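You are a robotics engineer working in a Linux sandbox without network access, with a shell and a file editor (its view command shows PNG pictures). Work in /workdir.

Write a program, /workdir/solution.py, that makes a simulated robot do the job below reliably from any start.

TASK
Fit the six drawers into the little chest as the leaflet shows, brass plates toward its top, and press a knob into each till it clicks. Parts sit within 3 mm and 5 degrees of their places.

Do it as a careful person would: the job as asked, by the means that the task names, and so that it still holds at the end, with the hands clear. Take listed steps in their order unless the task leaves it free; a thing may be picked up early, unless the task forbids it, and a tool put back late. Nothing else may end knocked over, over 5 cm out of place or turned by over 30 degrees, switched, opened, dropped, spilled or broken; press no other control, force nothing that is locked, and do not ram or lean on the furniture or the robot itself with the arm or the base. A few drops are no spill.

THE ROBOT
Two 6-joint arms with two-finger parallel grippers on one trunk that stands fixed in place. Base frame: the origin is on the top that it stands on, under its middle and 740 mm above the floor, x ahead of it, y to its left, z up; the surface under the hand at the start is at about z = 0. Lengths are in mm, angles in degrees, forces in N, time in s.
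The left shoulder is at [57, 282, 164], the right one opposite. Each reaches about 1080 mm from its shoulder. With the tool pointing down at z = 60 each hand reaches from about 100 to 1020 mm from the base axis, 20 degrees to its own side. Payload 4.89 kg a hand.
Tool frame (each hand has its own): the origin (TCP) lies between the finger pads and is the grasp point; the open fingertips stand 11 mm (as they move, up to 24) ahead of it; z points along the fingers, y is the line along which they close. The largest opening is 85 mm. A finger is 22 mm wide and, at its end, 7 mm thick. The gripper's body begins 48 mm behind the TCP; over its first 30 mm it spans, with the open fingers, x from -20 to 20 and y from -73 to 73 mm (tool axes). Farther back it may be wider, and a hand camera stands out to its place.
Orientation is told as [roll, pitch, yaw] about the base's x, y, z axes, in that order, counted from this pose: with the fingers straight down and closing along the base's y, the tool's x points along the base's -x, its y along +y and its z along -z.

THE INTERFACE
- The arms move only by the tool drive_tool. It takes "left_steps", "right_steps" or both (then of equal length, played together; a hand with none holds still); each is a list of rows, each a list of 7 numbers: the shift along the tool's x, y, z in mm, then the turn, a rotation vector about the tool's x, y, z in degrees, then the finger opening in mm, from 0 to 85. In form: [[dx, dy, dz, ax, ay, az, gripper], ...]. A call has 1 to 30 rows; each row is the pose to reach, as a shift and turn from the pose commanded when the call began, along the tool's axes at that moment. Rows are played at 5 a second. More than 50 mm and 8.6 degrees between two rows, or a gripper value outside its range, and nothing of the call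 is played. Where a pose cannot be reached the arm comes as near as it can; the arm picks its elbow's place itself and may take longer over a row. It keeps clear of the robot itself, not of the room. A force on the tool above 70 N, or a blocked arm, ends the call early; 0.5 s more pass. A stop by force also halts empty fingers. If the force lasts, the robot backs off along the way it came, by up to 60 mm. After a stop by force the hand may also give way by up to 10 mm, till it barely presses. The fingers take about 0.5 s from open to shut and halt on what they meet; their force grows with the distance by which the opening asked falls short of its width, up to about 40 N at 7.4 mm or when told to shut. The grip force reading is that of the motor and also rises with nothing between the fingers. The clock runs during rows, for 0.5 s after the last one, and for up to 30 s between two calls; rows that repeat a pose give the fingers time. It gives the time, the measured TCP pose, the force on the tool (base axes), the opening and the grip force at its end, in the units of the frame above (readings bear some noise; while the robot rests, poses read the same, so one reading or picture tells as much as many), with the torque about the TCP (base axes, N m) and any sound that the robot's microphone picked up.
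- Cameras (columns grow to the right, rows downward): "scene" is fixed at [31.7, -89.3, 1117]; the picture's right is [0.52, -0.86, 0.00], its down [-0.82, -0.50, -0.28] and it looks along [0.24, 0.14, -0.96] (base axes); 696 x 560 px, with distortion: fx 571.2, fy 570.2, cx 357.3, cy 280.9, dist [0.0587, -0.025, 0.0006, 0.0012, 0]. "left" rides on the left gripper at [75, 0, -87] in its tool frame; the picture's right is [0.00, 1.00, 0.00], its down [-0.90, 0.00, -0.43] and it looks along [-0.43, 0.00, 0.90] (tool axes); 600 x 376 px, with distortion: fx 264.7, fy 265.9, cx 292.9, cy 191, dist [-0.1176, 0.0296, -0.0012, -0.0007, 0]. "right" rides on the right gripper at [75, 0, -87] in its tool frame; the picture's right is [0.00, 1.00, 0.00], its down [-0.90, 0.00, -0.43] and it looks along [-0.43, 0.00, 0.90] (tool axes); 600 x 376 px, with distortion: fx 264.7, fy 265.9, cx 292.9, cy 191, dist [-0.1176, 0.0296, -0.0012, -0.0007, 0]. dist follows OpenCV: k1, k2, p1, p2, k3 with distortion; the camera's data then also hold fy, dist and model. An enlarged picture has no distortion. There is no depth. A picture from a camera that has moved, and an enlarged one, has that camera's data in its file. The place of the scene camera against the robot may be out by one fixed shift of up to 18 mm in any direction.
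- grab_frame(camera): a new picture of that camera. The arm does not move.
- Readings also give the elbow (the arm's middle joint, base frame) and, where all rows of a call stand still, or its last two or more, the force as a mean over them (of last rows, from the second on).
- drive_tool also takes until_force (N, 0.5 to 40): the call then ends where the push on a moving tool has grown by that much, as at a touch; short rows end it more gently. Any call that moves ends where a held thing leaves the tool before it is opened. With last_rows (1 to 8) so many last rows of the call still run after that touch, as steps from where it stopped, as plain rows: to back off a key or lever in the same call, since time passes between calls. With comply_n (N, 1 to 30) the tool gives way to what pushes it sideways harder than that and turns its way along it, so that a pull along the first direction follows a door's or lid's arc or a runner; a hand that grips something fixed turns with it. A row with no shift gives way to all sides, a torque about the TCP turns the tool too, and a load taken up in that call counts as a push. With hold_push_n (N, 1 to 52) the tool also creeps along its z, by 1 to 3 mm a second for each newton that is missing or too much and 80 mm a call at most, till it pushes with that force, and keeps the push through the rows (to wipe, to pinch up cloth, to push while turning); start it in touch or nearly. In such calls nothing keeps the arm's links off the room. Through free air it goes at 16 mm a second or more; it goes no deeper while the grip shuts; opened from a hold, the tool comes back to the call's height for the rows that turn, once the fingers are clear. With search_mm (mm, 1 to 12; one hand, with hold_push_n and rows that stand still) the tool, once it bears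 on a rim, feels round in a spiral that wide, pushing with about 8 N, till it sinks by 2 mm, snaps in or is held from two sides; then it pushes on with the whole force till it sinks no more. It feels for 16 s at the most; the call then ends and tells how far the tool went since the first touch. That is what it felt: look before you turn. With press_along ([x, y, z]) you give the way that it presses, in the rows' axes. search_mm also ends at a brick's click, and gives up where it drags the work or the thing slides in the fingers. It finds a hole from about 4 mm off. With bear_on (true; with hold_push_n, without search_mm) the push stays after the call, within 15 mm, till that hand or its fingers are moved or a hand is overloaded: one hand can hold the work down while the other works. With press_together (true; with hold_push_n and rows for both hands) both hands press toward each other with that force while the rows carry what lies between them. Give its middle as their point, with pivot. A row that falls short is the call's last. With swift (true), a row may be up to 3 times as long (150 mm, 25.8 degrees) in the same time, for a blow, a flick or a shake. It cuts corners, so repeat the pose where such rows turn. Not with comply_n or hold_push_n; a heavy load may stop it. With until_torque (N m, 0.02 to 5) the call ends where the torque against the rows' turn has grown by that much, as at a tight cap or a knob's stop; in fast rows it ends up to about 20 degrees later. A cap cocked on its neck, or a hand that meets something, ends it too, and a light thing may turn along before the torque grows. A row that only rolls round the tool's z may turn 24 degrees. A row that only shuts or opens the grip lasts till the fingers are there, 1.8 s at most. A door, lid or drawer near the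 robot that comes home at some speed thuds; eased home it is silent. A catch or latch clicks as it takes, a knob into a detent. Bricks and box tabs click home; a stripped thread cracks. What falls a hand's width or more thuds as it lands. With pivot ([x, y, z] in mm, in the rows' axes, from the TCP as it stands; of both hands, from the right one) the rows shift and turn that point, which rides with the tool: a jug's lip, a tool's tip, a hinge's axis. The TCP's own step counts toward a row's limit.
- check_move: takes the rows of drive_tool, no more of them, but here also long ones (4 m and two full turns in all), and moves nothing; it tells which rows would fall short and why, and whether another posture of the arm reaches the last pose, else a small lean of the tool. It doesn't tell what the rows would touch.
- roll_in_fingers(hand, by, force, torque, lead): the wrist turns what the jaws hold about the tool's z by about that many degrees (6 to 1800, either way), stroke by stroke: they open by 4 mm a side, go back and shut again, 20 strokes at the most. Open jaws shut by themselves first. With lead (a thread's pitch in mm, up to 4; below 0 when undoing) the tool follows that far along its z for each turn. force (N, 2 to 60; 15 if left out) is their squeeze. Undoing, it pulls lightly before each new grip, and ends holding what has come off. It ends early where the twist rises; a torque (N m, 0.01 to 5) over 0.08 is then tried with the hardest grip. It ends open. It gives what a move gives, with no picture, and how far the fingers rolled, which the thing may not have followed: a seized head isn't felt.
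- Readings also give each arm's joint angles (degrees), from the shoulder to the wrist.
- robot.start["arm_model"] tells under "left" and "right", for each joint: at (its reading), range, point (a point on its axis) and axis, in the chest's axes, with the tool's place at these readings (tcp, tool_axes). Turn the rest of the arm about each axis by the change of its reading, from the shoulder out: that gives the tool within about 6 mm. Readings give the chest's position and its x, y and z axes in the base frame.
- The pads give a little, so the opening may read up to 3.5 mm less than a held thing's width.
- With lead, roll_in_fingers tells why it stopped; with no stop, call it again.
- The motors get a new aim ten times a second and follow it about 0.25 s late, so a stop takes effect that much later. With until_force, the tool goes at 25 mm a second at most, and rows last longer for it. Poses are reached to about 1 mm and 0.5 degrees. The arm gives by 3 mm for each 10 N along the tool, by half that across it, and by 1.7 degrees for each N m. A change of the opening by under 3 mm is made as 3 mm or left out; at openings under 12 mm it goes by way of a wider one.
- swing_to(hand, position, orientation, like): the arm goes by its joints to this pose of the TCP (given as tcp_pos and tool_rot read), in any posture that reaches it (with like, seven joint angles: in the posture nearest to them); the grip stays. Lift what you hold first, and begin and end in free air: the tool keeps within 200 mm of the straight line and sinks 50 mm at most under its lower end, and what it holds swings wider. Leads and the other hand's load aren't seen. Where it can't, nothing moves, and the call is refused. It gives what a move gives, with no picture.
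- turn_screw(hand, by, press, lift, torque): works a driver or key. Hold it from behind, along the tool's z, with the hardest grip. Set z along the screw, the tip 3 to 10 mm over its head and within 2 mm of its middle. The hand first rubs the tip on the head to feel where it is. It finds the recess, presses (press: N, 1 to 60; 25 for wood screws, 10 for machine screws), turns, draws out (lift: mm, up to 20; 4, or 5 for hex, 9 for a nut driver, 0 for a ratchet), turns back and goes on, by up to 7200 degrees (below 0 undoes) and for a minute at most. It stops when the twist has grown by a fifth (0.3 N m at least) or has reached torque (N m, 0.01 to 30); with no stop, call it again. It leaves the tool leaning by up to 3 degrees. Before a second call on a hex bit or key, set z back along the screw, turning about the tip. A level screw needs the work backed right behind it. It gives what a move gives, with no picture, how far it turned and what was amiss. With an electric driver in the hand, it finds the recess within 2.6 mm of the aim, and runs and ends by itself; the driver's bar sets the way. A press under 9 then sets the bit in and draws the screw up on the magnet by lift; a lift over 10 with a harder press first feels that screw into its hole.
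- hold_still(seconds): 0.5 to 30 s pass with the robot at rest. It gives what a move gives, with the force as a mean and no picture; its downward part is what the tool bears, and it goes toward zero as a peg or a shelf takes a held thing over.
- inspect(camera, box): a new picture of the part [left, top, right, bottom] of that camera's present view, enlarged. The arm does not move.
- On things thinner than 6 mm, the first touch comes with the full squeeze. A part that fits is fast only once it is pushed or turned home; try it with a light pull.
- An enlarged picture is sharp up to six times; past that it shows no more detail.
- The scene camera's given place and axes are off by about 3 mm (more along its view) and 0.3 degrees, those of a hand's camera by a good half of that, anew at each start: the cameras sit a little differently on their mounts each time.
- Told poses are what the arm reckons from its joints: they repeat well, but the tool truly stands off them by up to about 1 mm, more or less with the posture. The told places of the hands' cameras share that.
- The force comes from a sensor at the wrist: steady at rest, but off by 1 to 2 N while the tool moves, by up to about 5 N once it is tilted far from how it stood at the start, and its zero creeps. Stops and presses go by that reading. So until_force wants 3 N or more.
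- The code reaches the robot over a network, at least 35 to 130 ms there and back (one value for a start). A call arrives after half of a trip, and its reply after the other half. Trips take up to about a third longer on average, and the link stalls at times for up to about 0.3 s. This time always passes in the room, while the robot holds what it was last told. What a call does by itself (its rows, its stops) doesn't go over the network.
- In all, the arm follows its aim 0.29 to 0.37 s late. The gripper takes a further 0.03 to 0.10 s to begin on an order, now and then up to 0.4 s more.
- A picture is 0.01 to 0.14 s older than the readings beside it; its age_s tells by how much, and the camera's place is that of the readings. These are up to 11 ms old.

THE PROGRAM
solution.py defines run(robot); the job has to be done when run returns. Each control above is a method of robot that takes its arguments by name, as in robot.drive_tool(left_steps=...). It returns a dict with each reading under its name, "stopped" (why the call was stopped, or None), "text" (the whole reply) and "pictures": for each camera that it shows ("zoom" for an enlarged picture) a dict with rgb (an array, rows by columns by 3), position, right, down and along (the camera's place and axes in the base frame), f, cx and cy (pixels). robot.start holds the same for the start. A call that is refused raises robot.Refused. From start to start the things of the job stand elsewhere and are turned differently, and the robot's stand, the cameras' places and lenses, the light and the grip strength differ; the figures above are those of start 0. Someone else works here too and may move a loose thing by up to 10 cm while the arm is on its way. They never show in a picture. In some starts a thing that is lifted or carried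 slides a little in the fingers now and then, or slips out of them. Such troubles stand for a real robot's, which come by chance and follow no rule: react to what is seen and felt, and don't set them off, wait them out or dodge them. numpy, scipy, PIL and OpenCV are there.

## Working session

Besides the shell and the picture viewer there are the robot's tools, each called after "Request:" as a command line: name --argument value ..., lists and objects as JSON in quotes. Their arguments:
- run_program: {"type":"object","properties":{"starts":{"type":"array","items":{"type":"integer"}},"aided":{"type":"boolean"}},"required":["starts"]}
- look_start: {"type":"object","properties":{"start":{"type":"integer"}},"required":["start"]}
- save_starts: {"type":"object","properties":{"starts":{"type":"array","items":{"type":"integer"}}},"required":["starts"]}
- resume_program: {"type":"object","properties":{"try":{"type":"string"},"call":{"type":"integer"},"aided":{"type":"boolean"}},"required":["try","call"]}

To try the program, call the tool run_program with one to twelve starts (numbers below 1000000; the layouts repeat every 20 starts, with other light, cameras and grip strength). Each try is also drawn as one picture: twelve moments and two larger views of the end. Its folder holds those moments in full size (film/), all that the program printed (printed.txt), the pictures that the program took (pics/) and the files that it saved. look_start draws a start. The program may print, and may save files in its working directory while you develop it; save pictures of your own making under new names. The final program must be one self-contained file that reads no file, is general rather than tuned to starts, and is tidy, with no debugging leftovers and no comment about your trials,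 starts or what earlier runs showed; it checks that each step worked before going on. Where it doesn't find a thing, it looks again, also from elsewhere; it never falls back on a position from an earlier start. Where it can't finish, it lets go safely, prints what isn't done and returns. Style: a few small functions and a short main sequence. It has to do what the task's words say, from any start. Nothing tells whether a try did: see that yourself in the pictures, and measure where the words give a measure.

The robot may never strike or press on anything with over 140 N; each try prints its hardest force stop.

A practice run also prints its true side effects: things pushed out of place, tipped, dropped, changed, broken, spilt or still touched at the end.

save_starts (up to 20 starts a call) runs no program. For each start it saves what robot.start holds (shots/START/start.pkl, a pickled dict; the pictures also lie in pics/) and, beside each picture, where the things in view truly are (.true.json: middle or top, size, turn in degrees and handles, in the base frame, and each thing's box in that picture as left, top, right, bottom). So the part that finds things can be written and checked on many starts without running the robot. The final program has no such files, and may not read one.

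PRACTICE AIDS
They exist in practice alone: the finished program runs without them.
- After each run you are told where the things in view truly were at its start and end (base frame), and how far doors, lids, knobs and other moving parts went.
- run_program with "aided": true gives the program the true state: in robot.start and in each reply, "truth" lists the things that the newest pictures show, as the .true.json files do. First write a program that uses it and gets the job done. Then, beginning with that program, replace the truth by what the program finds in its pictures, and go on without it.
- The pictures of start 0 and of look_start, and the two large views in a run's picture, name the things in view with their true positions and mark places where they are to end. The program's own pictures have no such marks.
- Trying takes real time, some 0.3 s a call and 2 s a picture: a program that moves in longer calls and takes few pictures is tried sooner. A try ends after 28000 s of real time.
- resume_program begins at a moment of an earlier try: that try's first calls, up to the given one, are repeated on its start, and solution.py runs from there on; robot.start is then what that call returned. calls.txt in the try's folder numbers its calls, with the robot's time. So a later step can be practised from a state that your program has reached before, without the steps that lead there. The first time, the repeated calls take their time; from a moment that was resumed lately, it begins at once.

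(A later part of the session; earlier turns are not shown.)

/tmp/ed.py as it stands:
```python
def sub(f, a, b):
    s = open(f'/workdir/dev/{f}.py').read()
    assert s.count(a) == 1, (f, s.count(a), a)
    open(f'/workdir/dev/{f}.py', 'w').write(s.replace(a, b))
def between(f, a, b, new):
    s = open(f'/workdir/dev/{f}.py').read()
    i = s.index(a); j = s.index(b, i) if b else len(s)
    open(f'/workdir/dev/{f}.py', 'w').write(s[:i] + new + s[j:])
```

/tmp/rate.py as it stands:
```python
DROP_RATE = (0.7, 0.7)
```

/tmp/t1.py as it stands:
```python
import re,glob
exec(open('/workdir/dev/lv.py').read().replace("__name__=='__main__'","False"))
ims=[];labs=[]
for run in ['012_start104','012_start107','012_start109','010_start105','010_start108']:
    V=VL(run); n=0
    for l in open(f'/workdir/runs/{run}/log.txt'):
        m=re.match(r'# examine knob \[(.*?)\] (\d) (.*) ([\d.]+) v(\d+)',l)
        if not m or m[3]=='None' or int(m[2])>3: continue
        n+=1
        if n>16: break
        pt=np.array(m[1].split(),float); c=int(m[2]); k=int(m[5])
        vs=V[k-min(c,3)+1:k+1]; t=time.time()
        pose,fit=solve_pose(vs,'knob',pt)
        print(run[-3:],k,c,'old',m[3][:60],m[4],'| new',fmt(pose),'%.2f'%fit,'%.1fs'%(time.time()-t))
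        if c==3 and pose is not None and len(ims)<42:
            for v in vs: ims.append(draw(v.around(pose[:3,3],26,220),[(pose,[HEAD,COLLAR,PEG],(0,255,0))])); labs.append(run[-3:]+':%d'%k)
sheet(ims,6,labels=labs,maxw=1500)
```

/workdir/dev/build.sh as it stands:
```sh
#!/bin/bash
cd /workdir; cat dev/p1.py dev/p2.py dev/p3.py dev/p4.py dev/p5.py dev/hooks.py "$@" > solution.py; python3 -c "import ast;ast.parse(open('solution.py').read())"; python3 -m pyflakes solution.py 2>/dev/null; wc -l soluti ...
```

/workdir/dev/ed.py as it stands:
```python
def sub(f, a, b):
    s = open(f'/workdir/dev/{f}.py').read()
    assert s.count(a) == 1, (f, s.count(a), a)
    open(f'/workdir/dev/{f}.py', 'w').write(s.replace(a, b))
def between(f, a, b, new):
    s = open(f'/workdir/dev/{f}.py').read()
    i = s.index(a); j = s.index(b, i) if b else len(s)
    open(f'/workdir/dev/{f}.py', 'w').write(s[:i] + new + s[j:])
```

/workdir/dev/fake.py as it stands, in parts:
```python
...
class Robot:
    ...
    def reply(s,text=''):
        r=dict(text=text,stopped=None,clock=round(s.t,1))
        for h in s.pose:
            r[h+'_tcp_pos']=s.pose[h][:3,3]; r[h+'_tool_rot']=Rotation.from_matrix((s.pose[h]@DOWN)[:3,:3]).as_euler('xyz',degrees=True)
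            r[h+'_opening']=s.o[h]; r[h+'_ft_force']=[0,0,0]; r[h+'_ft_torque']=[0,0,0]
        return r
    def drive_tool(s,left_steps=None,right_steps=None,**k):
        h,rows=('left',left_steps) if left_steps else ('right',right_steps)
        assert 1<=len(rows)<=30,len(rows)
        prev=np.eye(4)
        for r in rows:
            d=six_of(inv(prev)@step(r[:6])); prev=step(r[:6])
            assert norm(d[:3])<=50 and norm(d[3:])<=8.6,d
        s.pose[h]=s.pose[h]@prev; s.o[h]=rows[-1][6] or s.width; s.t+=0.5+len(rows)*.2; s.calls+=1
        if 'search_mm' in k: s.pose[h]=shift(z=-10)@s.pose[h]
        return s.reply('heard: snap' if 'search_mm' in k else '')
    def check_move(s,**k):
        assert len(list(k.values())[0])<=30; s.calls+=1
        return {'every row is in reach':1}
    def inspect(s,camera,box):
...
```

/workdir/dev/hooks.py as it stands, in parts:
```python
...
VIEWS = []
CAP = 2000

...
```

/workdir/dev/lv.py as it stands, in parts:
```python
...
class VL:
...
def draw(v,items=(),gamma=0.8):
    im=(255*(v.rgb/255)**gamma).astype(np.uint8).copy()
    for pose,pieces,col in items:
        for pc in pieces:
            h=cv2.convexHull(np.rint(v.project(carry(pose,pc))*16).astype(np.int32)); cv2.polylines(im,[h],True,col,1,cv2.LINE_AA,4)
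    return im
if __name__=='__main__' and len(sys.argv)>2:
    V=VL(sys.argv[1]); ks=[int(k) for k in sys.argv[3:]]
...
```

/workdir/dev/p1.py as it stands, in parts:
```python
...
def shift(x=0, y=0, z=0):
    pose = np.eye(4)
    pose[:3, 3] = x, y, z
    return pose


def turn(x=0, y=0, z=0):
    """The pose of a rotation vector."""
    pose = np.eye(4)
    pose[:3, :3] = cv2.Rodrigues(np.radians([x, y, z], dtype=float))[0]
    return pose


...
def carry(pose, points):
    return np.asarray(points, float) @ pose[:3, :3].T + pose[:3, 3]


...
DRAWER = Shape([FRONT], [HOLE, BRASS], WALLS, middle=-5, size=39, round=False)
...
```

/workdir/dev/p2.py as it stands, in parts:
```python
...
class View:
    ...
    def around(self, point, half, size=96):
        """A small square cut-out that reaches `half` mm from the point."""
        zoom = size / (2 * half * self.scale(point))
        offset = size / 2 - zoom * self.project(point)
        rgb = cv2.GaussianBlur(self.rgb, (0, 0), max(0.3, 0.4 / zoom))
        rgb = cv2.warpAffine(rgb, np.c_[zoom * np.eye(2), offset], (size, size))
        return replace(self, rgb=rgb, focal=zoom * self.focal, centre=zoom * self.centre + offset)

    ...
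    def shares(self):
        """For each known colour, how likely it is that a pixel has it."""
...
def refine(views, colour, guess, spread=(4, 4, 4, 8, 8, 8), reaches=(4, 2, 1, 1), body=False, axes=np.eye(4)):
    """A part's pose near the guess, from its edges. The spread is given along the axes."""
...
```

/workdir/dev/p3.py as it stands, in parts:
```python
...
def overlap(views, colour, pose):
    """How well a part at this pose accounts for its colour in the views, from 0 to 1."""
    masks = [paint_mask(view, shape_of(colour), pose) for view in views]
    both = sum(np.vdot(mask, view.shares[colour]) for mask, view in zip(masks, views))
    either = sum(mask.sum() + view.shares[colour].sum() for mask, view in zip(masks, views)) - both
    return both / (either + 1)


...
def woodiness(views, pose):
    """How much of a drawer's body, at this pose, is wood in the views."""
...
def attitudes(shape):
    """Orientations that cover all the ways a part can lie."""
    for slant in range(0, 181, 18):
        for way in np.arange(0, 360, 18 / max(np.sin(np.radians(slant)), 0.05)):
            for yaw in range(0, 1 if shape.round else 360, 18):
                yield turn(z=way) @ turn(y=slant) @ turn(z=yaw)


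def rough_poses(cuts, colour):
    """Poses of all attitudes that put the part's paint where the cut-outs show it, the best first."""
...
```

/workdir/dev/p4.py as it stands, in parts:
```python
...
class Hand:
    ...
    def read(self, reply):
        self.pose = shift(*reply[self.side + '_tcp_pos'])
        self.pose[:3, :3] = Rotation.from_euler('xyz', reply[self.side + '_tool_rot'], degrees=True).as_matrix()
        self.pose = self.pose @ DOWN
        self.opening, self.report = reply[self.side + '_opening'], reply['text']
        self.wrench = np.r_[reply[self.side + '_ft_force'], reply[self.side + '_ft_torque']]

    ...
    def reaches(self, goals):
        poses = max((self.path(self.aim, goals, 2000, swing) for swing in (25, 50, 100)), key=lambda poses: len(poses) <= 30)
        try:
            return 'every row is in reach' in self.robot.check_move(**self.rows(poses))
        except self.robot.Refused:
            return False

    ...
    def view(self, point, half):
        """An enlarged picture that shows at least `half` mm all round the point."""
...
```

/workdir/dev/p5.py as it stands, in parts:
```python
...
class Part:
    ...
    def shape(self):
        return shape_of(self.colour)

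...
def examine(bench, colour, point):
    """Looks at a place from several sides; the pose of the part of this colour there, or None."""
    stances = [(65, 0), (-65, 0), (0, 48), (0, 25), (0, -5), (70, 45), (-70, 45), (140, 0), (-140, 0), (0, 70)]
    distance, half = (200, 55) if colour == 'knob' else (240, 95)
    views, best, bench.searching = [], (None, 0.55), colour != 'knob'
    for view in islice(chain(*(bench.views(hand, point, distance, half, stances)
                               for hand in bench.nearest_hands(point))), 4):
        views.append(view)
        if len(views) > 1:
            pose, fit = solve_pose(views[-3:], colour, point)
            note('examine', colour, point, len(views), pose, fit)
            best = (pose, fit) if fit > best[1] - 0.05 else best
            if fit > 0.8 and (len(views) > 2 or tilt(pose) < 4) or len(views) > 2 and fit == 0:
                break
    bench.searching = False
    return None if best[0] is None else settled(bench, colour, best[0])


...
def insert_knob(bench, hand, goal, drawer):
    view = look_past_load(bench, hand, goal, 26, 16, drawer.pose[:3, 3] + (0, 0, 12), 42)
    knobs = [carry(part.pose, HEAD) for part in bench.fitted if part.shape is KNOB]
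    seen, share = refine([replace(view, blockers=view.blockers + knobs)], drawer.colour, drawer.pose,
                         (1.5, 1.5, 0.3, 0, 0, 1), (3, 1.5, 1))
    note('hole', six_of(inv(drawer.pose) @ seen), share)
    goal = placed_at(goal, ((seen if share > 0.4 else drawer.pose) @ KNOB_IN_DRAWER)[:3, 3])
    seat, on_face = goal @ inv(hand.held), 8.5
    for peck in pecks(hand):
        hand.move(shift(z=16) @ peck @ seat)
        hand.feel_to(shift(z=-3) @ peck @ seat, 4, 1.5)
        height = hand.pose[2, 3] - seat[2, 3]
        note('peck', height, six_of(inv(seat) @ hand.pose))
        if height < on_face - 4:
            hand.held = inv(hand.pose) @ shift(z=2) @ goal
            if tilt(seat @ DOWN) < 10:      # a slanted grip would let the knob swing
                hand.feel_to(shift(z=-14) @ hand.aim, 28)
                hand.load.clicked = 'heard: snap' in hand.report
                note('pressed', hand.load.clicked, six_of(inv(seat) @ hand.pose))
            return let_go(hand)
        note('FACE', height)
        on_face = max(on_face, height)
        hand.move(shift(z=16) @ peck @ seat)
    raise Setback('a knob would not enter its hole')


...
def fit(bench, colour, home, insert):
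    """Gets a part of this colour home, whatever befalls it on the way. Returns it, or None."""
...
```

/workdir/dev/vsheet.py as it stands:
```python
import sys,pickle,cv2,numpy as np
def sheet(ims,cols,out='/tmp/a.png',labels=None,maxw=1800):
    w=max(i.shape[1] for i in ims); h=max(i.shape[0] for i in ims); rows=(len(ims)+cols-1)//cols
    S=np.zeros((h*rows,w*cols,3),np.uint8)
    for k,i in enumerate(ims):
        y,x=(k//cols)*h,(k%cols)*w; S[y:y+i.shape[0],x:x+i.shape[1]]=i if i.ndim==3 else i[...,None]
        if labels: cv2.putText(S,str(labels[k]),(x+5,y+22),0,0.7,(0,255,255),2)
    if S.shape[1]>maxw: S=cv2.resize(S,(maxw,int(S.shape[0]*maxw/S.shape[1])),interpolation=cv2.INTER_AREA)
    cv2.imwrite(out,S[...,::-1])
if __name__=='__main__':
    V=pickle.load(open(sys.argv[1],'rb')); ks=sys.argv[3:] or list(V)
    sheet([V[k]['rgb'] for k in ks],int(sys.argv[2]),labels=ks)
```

View /tmp/a.png

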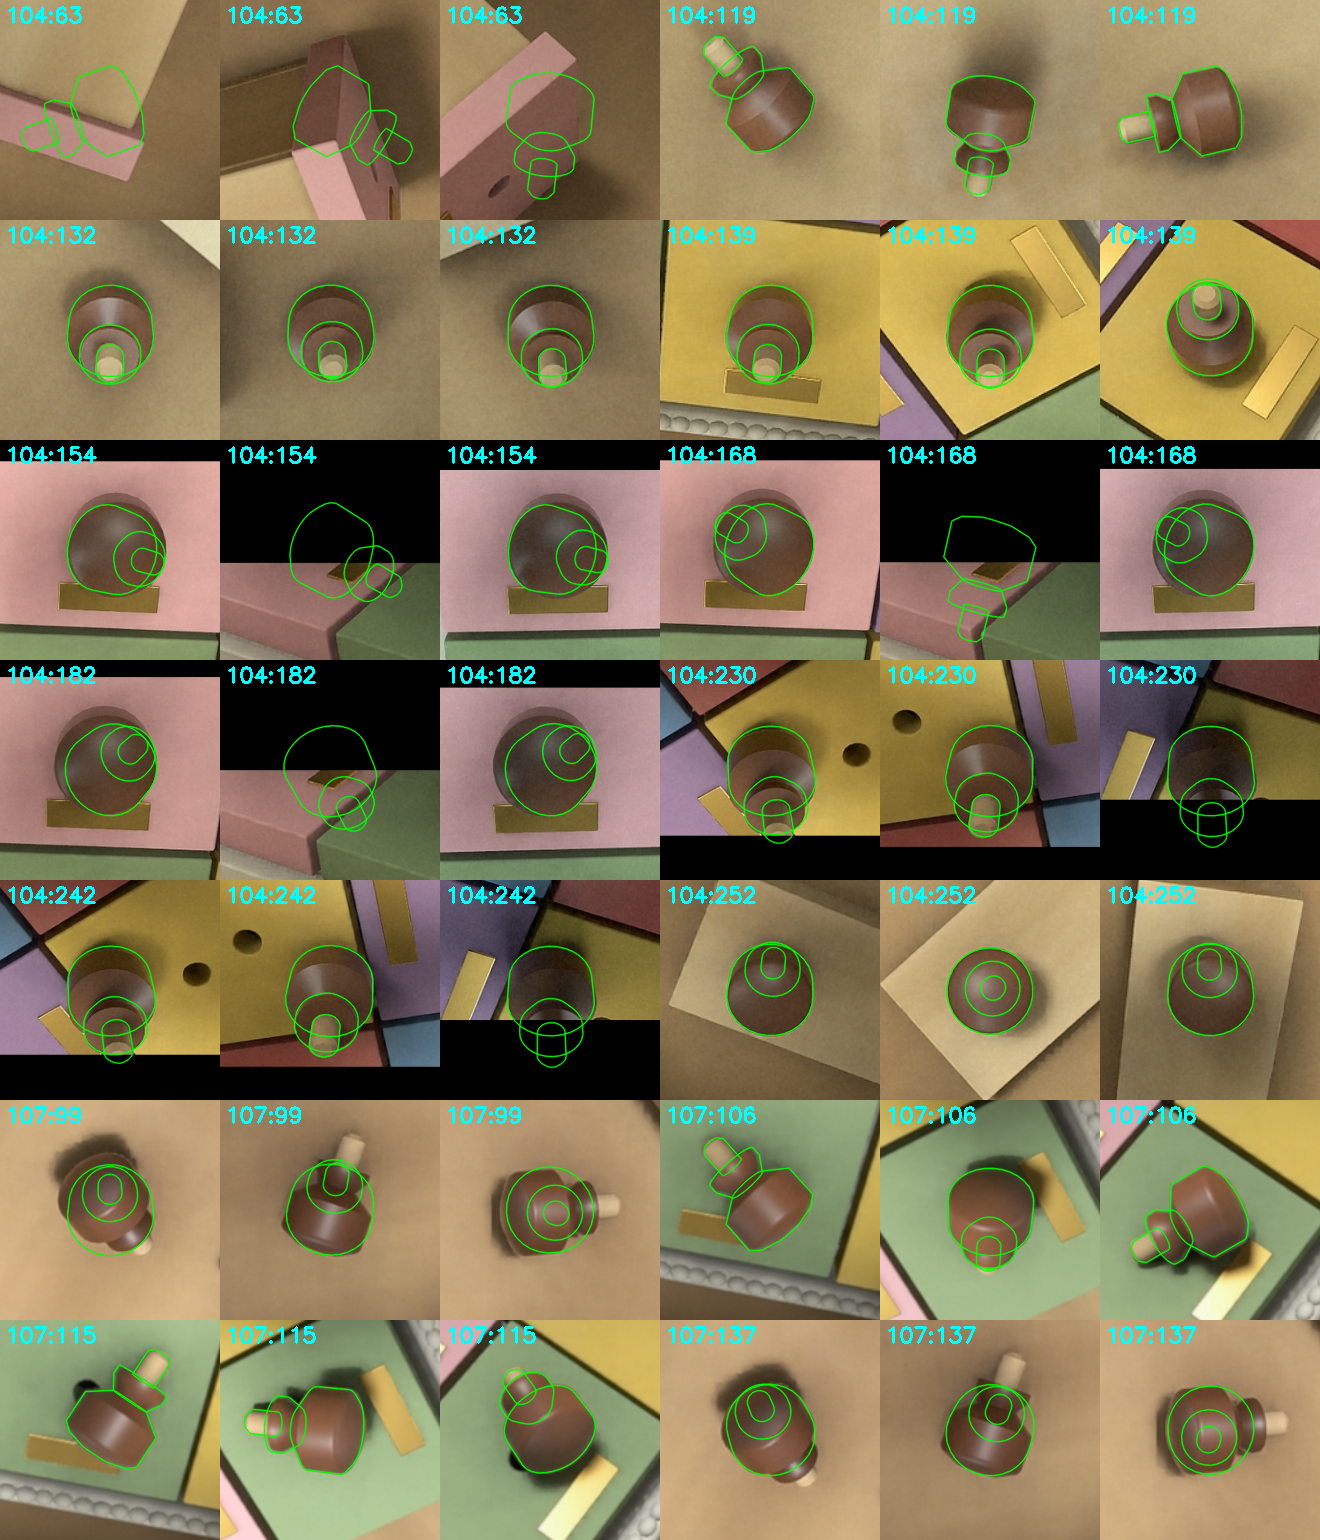

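```bash
cd /workdir; cat > /tmp/t2.py <<'EOF'
exec(open('/workdir/dev/lv.py').read().replace("__name__=='__main__'","False"))
ims=[]
for run,k,pt in [('012_start107',99,(324,-63,26)),('012_start104',119,(331.7,-237.5,25.9)),('012_start104',132,(210.4,-75.9,22.7)),('012_start109',145,(356,-250,25))]:
    V=VL(run); vs=V[k-2:k+1]; pt=np.array(pt)
    cs=[v.around(pt,26,220) for v in vs]
    ims+=[draw(c) for c in cs]+[np.uint8(255*np.dstack([c.shares['knob'],c.shares['wood'],c.shares['grey']])) for c in cs]
sheet(ims,6,maxw=1400)
EOF
python3 /tmp/t2.py
```

```text
(no output)
```

View /tmp/a.png

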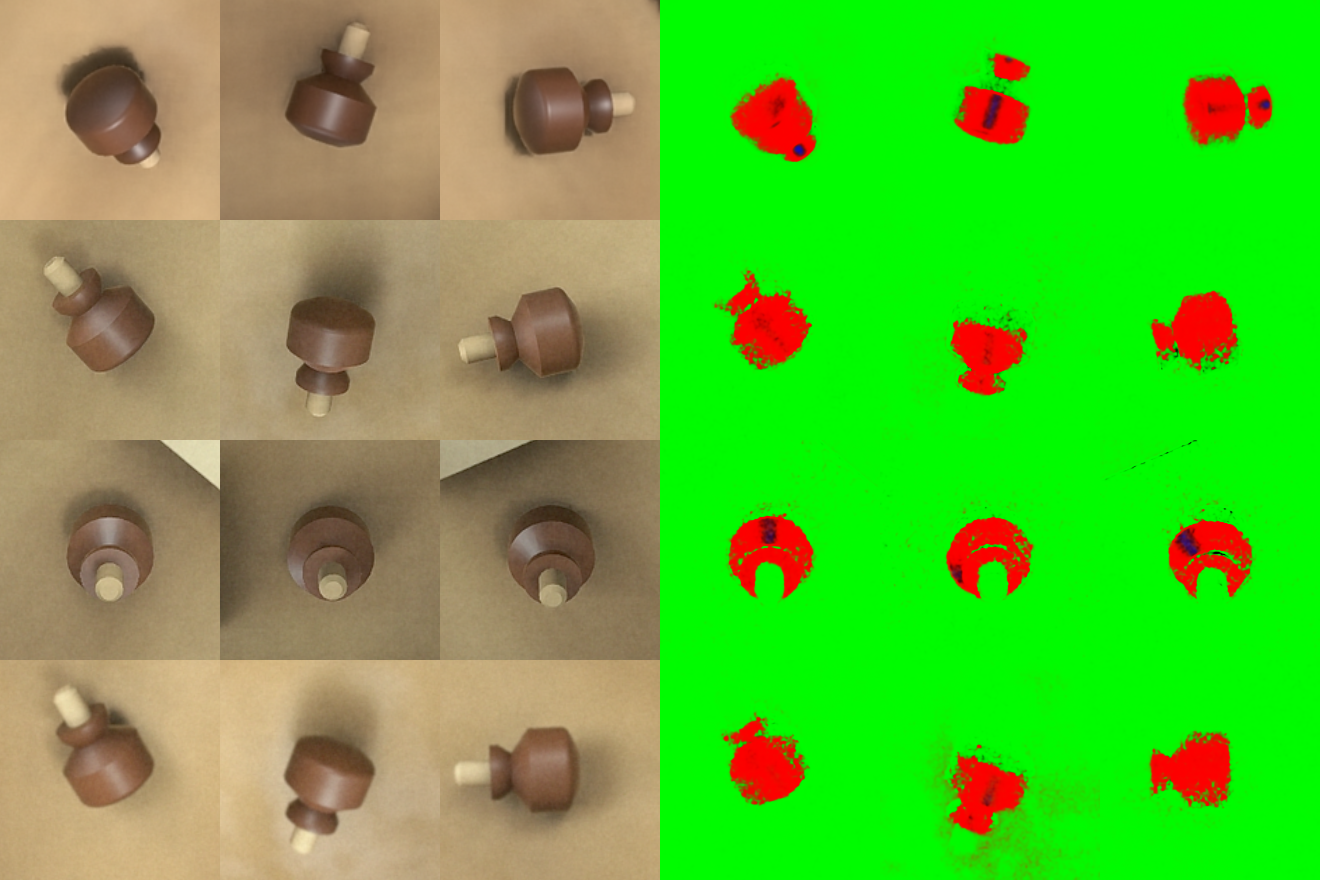

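```bash
cd /workdir; cat > /tmp/e2.py <<'EOF'
exec(open('/workdir/dev/ed.py').read())
between('p3', "def attitudes(shape):", "def rough_poses(", '''def attitudes(shape):
    """Orientations that cover all the ways a part can lie."""
    spacing = 30 if shape.round else 18
    for slant in range(0, 181, spacing):
        for way in np.arange(0, 360, spacing / max(np.sin(np.radians(slant)), 0.05)):
            for yaw in range(0, 1 if shape.round else 360, spacing):
                yield turn(z=way) @ turn(y=slant) @ turn(z=yaw)


''')
between('p3', "    guesses = rough_poses(", None, '''    guesses = rough_poses([view.around(middle, 1.4 * shape.size, 64) for view in views], colour)
    cuts = [view.around(middle, 1.4 * shape.size, 160) for view in views]

    def rated(guess, views, reaches, body):
        pose, share = refine(views, colour, guess, reaches=reaches, body=body)
        doubt = 0.2 * (1 - woodiness(views, pose)) if body and shape is DRAWER else 0
        return pose, (share + overlap(cuts, colour, pose)) / 2 - doubt

    fits = [rated(guess, cuts, (4, 2) if shape is DRAWER else (2, 1), False) for guess in guesses[:20 if shape.round else 5]]
    twins = [pose @ shift(z=shape.middle) @ turn(*half_turn) @ shift(z=-shape.middle)      # these look much the same
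             for pose, _ in sorted(fits, key=lambda fit: -fit[1])[:2] for half_turn in np.r_[[[0, 0, 0]], 180 * np.eye(3)]]
    fits = [rated(twin, views, (2.5, 1.5, 1), True) for twin in twins
            if carry(twin, shape.points)[:, 2].min() > -8 and overlap(cuts, colour, twin) > 0.25]
    return max(fits, key=lambda fit: fit[1], default=(None, 0))
''')
EOF
python3 /tmp/e2.py; sed -i 's/if n>16: break/if n>11: break/; s/len(ims)<42/len(ims)<0/; s/^sheet.*//' /tmp/t1.py; python3 /tmp/t1.py | sed -E 's/old <\[[^t>]*/old /' | cut -c1-150
```

```text
104 63 3 old tilt 28 to -79 xz -0.46> 0.24 | new <[395.6 81.5 40.2] yaw -180 tilt 6>v 0.25 4.4s
104 118 2 old > 0.53 | new <[331.7 -237.6 25.6] tilt 96 to 139 xz -0.99> 0.72 2.6s
104 119 3 old tilt 90 to 140 xz -1.00> 0.72 | new <[331.8 -237.5 25.9] tilt 92 to 140 xz 1.00> 0.73 4.2s
104 131 2 old > 0.71 | new <[210.5 -76.0 23.7 0.48 1.1 -0.05]> 0.71 2.8s
104 132 3 old > 0.70 | new <[210.4 -75.9 22.7] yaw -3 tilt 0> 0.70 4.0s
104 138 2 old tilt 2>v 0.61 | new <[275.3 71.8 103.6] yaw -1 tilt 0> 0.65 2.7s
104 139 3 old tilt 1>v 0.59 | new <[275.4 71.8 103.4] yaw -6 tilt 0> 0.64 4.1s
104 154 3 old tilt 46 to -118 xz -0.72> 0.55 | new <[231.4 15.8 92.1] tilt 34 to -56 xz -0.55> 0.51 4.1s
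104 168 3 old tilt 41 to 79 xz -0.65> 0.52 | new <[231.0 14.9 91.8] tilt 52 to -80 xz -0.79> 0.51 3.8s
104 182 3 old tilt 52 to 92 xz -0.79> 0.54 | new <[231.3 18.6 90.8] tilt 26 to -109 xz -0.43> 0.51 3.7s
104 229 2 old tilt 3>v 0.51 | new <[259.2 85.3 103.8] yaw -181 tilt 1>v 0.61 3.0s
107 98 2 old tilt 9 to -121 xz -0.16> 0.55 | new <[324.3 -63.4 27.1] tilt 65 to -33 xz -0.89> 0.68 2.5s
107 99 3 old > 0.56 | new <[324.4 -63.2 26.3] tilt 69 to -31 xz -0.93> 0.70 4.0s
107 105 2 old tilt 15 to 127 xz -0.26> 0.57 | new <[330.5 73.7 106.4] tilt 62 to 60 xz -0.88> 0.68 2.7s
107 106 3 old tilt 64 to 61 xz -0.90> 0.70 | new <[330.5 73.9 106.3] tilt 65 to 60 xz 0.91> 0.70 4.0s
107 114 2 old tilt 68 to -25 xz -0.93> 0.65 | new <[330.5 72.8 106.0] tilt 68 to -24 xz -0.92> 0.65 2.6s
107 115 3 old tilt 67 to -25 xz -0.91> 0.65 | new <[330.3 73.0 106.3] tilt 68 to -24 xz 0.93> 0.67 3.5s
107 136 2 old tilt 10 to -114 xz -0.17> 0.57 | new <[324.5 -63.4 26.8] tilt 64 to -33 xz -0.89> 0.68 2.8s
107 137 3 old tilt 10 to -134 xz -0.17> 0.55 | new <[324.3 -63.3 26.6] tilt 67 to -31 xz -0.92> 0.69 3.7s
107 141 2 old tilt 2>v 0.63 | new <[336.0 70.3 109.4] tilt 39 to -172 xz 0.60> 0.63 3.0s
107 142 3 old tilt 2>v 0.60 | new <[335.8 70.3 103.3] yaw -0 tilt 0> 0.58 6.4s
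107 158 2 old tilt 10 to -103 xz -0.17> 0.56 | new <[324.6 -63.2 26.8] tilt 63 to -33 xz 0.88> 0.67 3.1s
109 24 2 old > 0.81 | new <[265.1 -174.8 40.4 1.7 0.08 2.1]> 0.81 2.4s
109 140 2 old > 0.70 | new <[266.4 225.9 41.1 1.2 -1.9 1.7]> 0.69 2.5s
109 141 3 old > 0.75 | new <[266.4 225.9 41.0 0.42 0.35 0.38]> 0.75 4.2s
109 144 2 old tilt 9 to -173 xz 0.15> 0.47 | new <[357.5 -252.6 25.6 -0.32 -7.7 5.3]> 0.58 3.2s
109 145 3 old tilt 94 to 126 xz -1.00> 0.71 | new <[356.2 -250.4 25.0] tilt 92 to 125 xz -0.99> 0.71 4.2s
109 157 2 old tilt 65 to -65 xz -0.91> 0.74 | new <[233.6 -125.5 25.9] tilt 65 to -66 xz -0.90> 0.76 2.8s
109 158 3 old tilt 66 to -65 xz -0.91> 0.77 | new <[233.5 -125.6 25.8] tilt 66 to -66 xz 0.91> 0.76 3.6s
109 161 2 old > 0.71 | new <[266.3 225.8 40.9 0.35 -1.4 -2.1]> 0.70 3.0s
109 162 3 old > 0.76 | new <[266.4 225.8 40.9 -0.24 1.7 -0.89]> 0.76 3.8s
109 178 2 old tilt 87 to -92 xz -1.00> 0.68 | new <[558.9 -109.8 17.9] tilt 82 to -99 xz -0.99> 0.67 2.8s
109 179 3 old tilt 83 to -95 xz -0.99> 0.69 | new <[559.4 -109.8 17.3] tilt 87 to -96 xz -0.99> 0.70 4.3s
```

```bash
cd /workdir; python3 - <<'EOF'
exec(open('/workdir/dev/ed.py').read())
sub('p5', "(200, 55) if colour == 'knob'", "(200, 70) if colour == 'knob'")
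sub('fake', """        if 'search_mm' in k: s.pose[h]=shift(z=-10)@s.pose[h]
        return s.reply('heard: snap' if 'search_mm' in k else '')""", "        return s.reply('heard: snap' if k.get('until_force',0)>20 else '')")
sub('fake', "return {'every row is in reach':1}", "return 'every row is in reach'")
EOF
dev/build.sh; time python3 dev/fake.py 0 | tail -3; grep '^# plan' /tmp/fk/log.txt | cut -c1-150 | head -20
```

```text
1366 solution.py
[('red', '<[413.0 -174.0 87.0 0.00 0.00 158.0]>'), ('yellow', '<[306.0 323.0 87.0 -0.00 -0.00 -116.0]>'), ('green', '<[344.0 -323.0 87.0 0.00 0.00 38.0]>'), ('blue', '<[370.0 62.0 87.0 -0.00 -0.00 -93.0]>'), ('purple', '<[284.9 603.8 24.0] tilt 90 to 132 xz -1.00>'), ('pink', '<[382.0 -11.0 87.0 -0.00 -0.00 -173.0]>')]
cpu 23 views 69 PUSHED False True -17.5 v65; PUSHED False True -17.5 v68;
415.6999999999999 313 69
# plan blue left 57 0.00 0 <[370.0 62.0 92.5] yaw -93 tilt 0> <[222.8 75.0 101.5] yaw 0 tilt 0> <[222.8 75.0 96.0 0.00 0.00 0.00]> v22
# plan purple left 57 -35.0 0 <[282.5 606.4 30.0] yaw -228 tilt 55>v <[388.4 433.1 90.6] yaw 60 tilt 35>v <[391.4 438.3 87.0 0.00 0.00 60.0]> v27
# plan purple left 57 0.00 0 <[391.4 438.3 91.5] yaw 60 tilt 0> <[222.8 134.5 101.5] yaw 0 tilt 0> <[222.8 134.5 96.0 0.00 0.00 0.00]> v29
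# plan pink left 57 0.00 0 <[382.0 -11.0 92.5] yaw 7 tilt 0> <[222.8 15.5 101.5] yaw -180 tilt 0> <[222.8 15.5 96.0 0.00 0.00 0.00]> v34
# plan red right 57 0.00 0 <[413.0 -174.0 92.5] yaw -22 tilt 0> <[276.2 75.0 101.5] yaw -180 tilt 0> <[276.2 75.0 96.0 0.00 0.00 0.00]> v39
# plan yellow left 51 0.00 0 <[306.0 323.0 93.6] yaw -26 tilt 0> <[276.2 134.5 102.6] yaw 90 tilt 0> <[276.2 134.5 96.0 0.00 0.00 0.00]> v44
# plan green right 57 0.00 0 <[344.0 -323.0 92.5] yaw 38 tilt 0> <[276.2 15.5 101.5] yaw 0 tilt 0> <[276.2 15.5 96.0 0.00 0.00 0.00]> v49
# plan knob right 20 5.0 0 <[216.2 -264.3 57.3] yaw 30 tilt 5>v <[223.5 16.7 126.3] yaw 60 tilt 5>v <[222.8 15.5 110.0 0.00 0.00 30.0]> v54
# plan knob right 20 0.00 0 <[215.0 -195.0 57.4] yaw 30 tilt 0> <[276.2 15.5 126.4] yaw 60 tilt 0> <[276.2 15.5 110.0 0.00 0.00 30.0]> v56
# plan knob right 20 0.00 0 <[215.0 -125.0 57.4] yaw 30 tilt 0> <[222.8 75.0 126.4] yaw 60 tilt 0> <[222.8 75.0 110.0 0.00 0.00 30.0]> v58
# plan knob left 20 5.0 0 <[216.2 274.3 57.3] yaw -30 tilt 5>v <[277.5 74.3 126.3] yaw -30 tilt 5>v <[276.2 75.0 110.0 0.00 0.00 0.00]> v60
# plan knob left 20 15.0 0 <[218.7 342.9 56.8] yaw -30 tilt 15>v <[226.4 132.4 125.8] yaw -30 tilt 15>v <[222.8 134.5 110.0 0.00 0.00 0.00]> v62
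# plan knob left 20 20.0 0 <[220.6 415.0 56.4] yaw 0 tilt 20>v <[281.1 131.7 125.4] yaw -30 tilt 20>v <[276.2 134.5 110.0 0.00 0.00 -30.0]> v65
real	0m23.734s
user	0m23.586s
sys	0m0.332s
```

```bash
cd /workdir; sed -i 's/if tilt(seat @ DOWN) < 10:      # a slanted/if tilt(seat @ DOWN) < 22:      # a slanted/' dev/p5.py; echo "DROP_RATE=(0.2,0.2)" > /tmp/rate.py; sed -i 's/^CAP = 2000/CAP = 1700/' dev/hooks.py; dev/build.sh dev/drop.py /tmp/rate.py
```

```text
1400 solution.py
```

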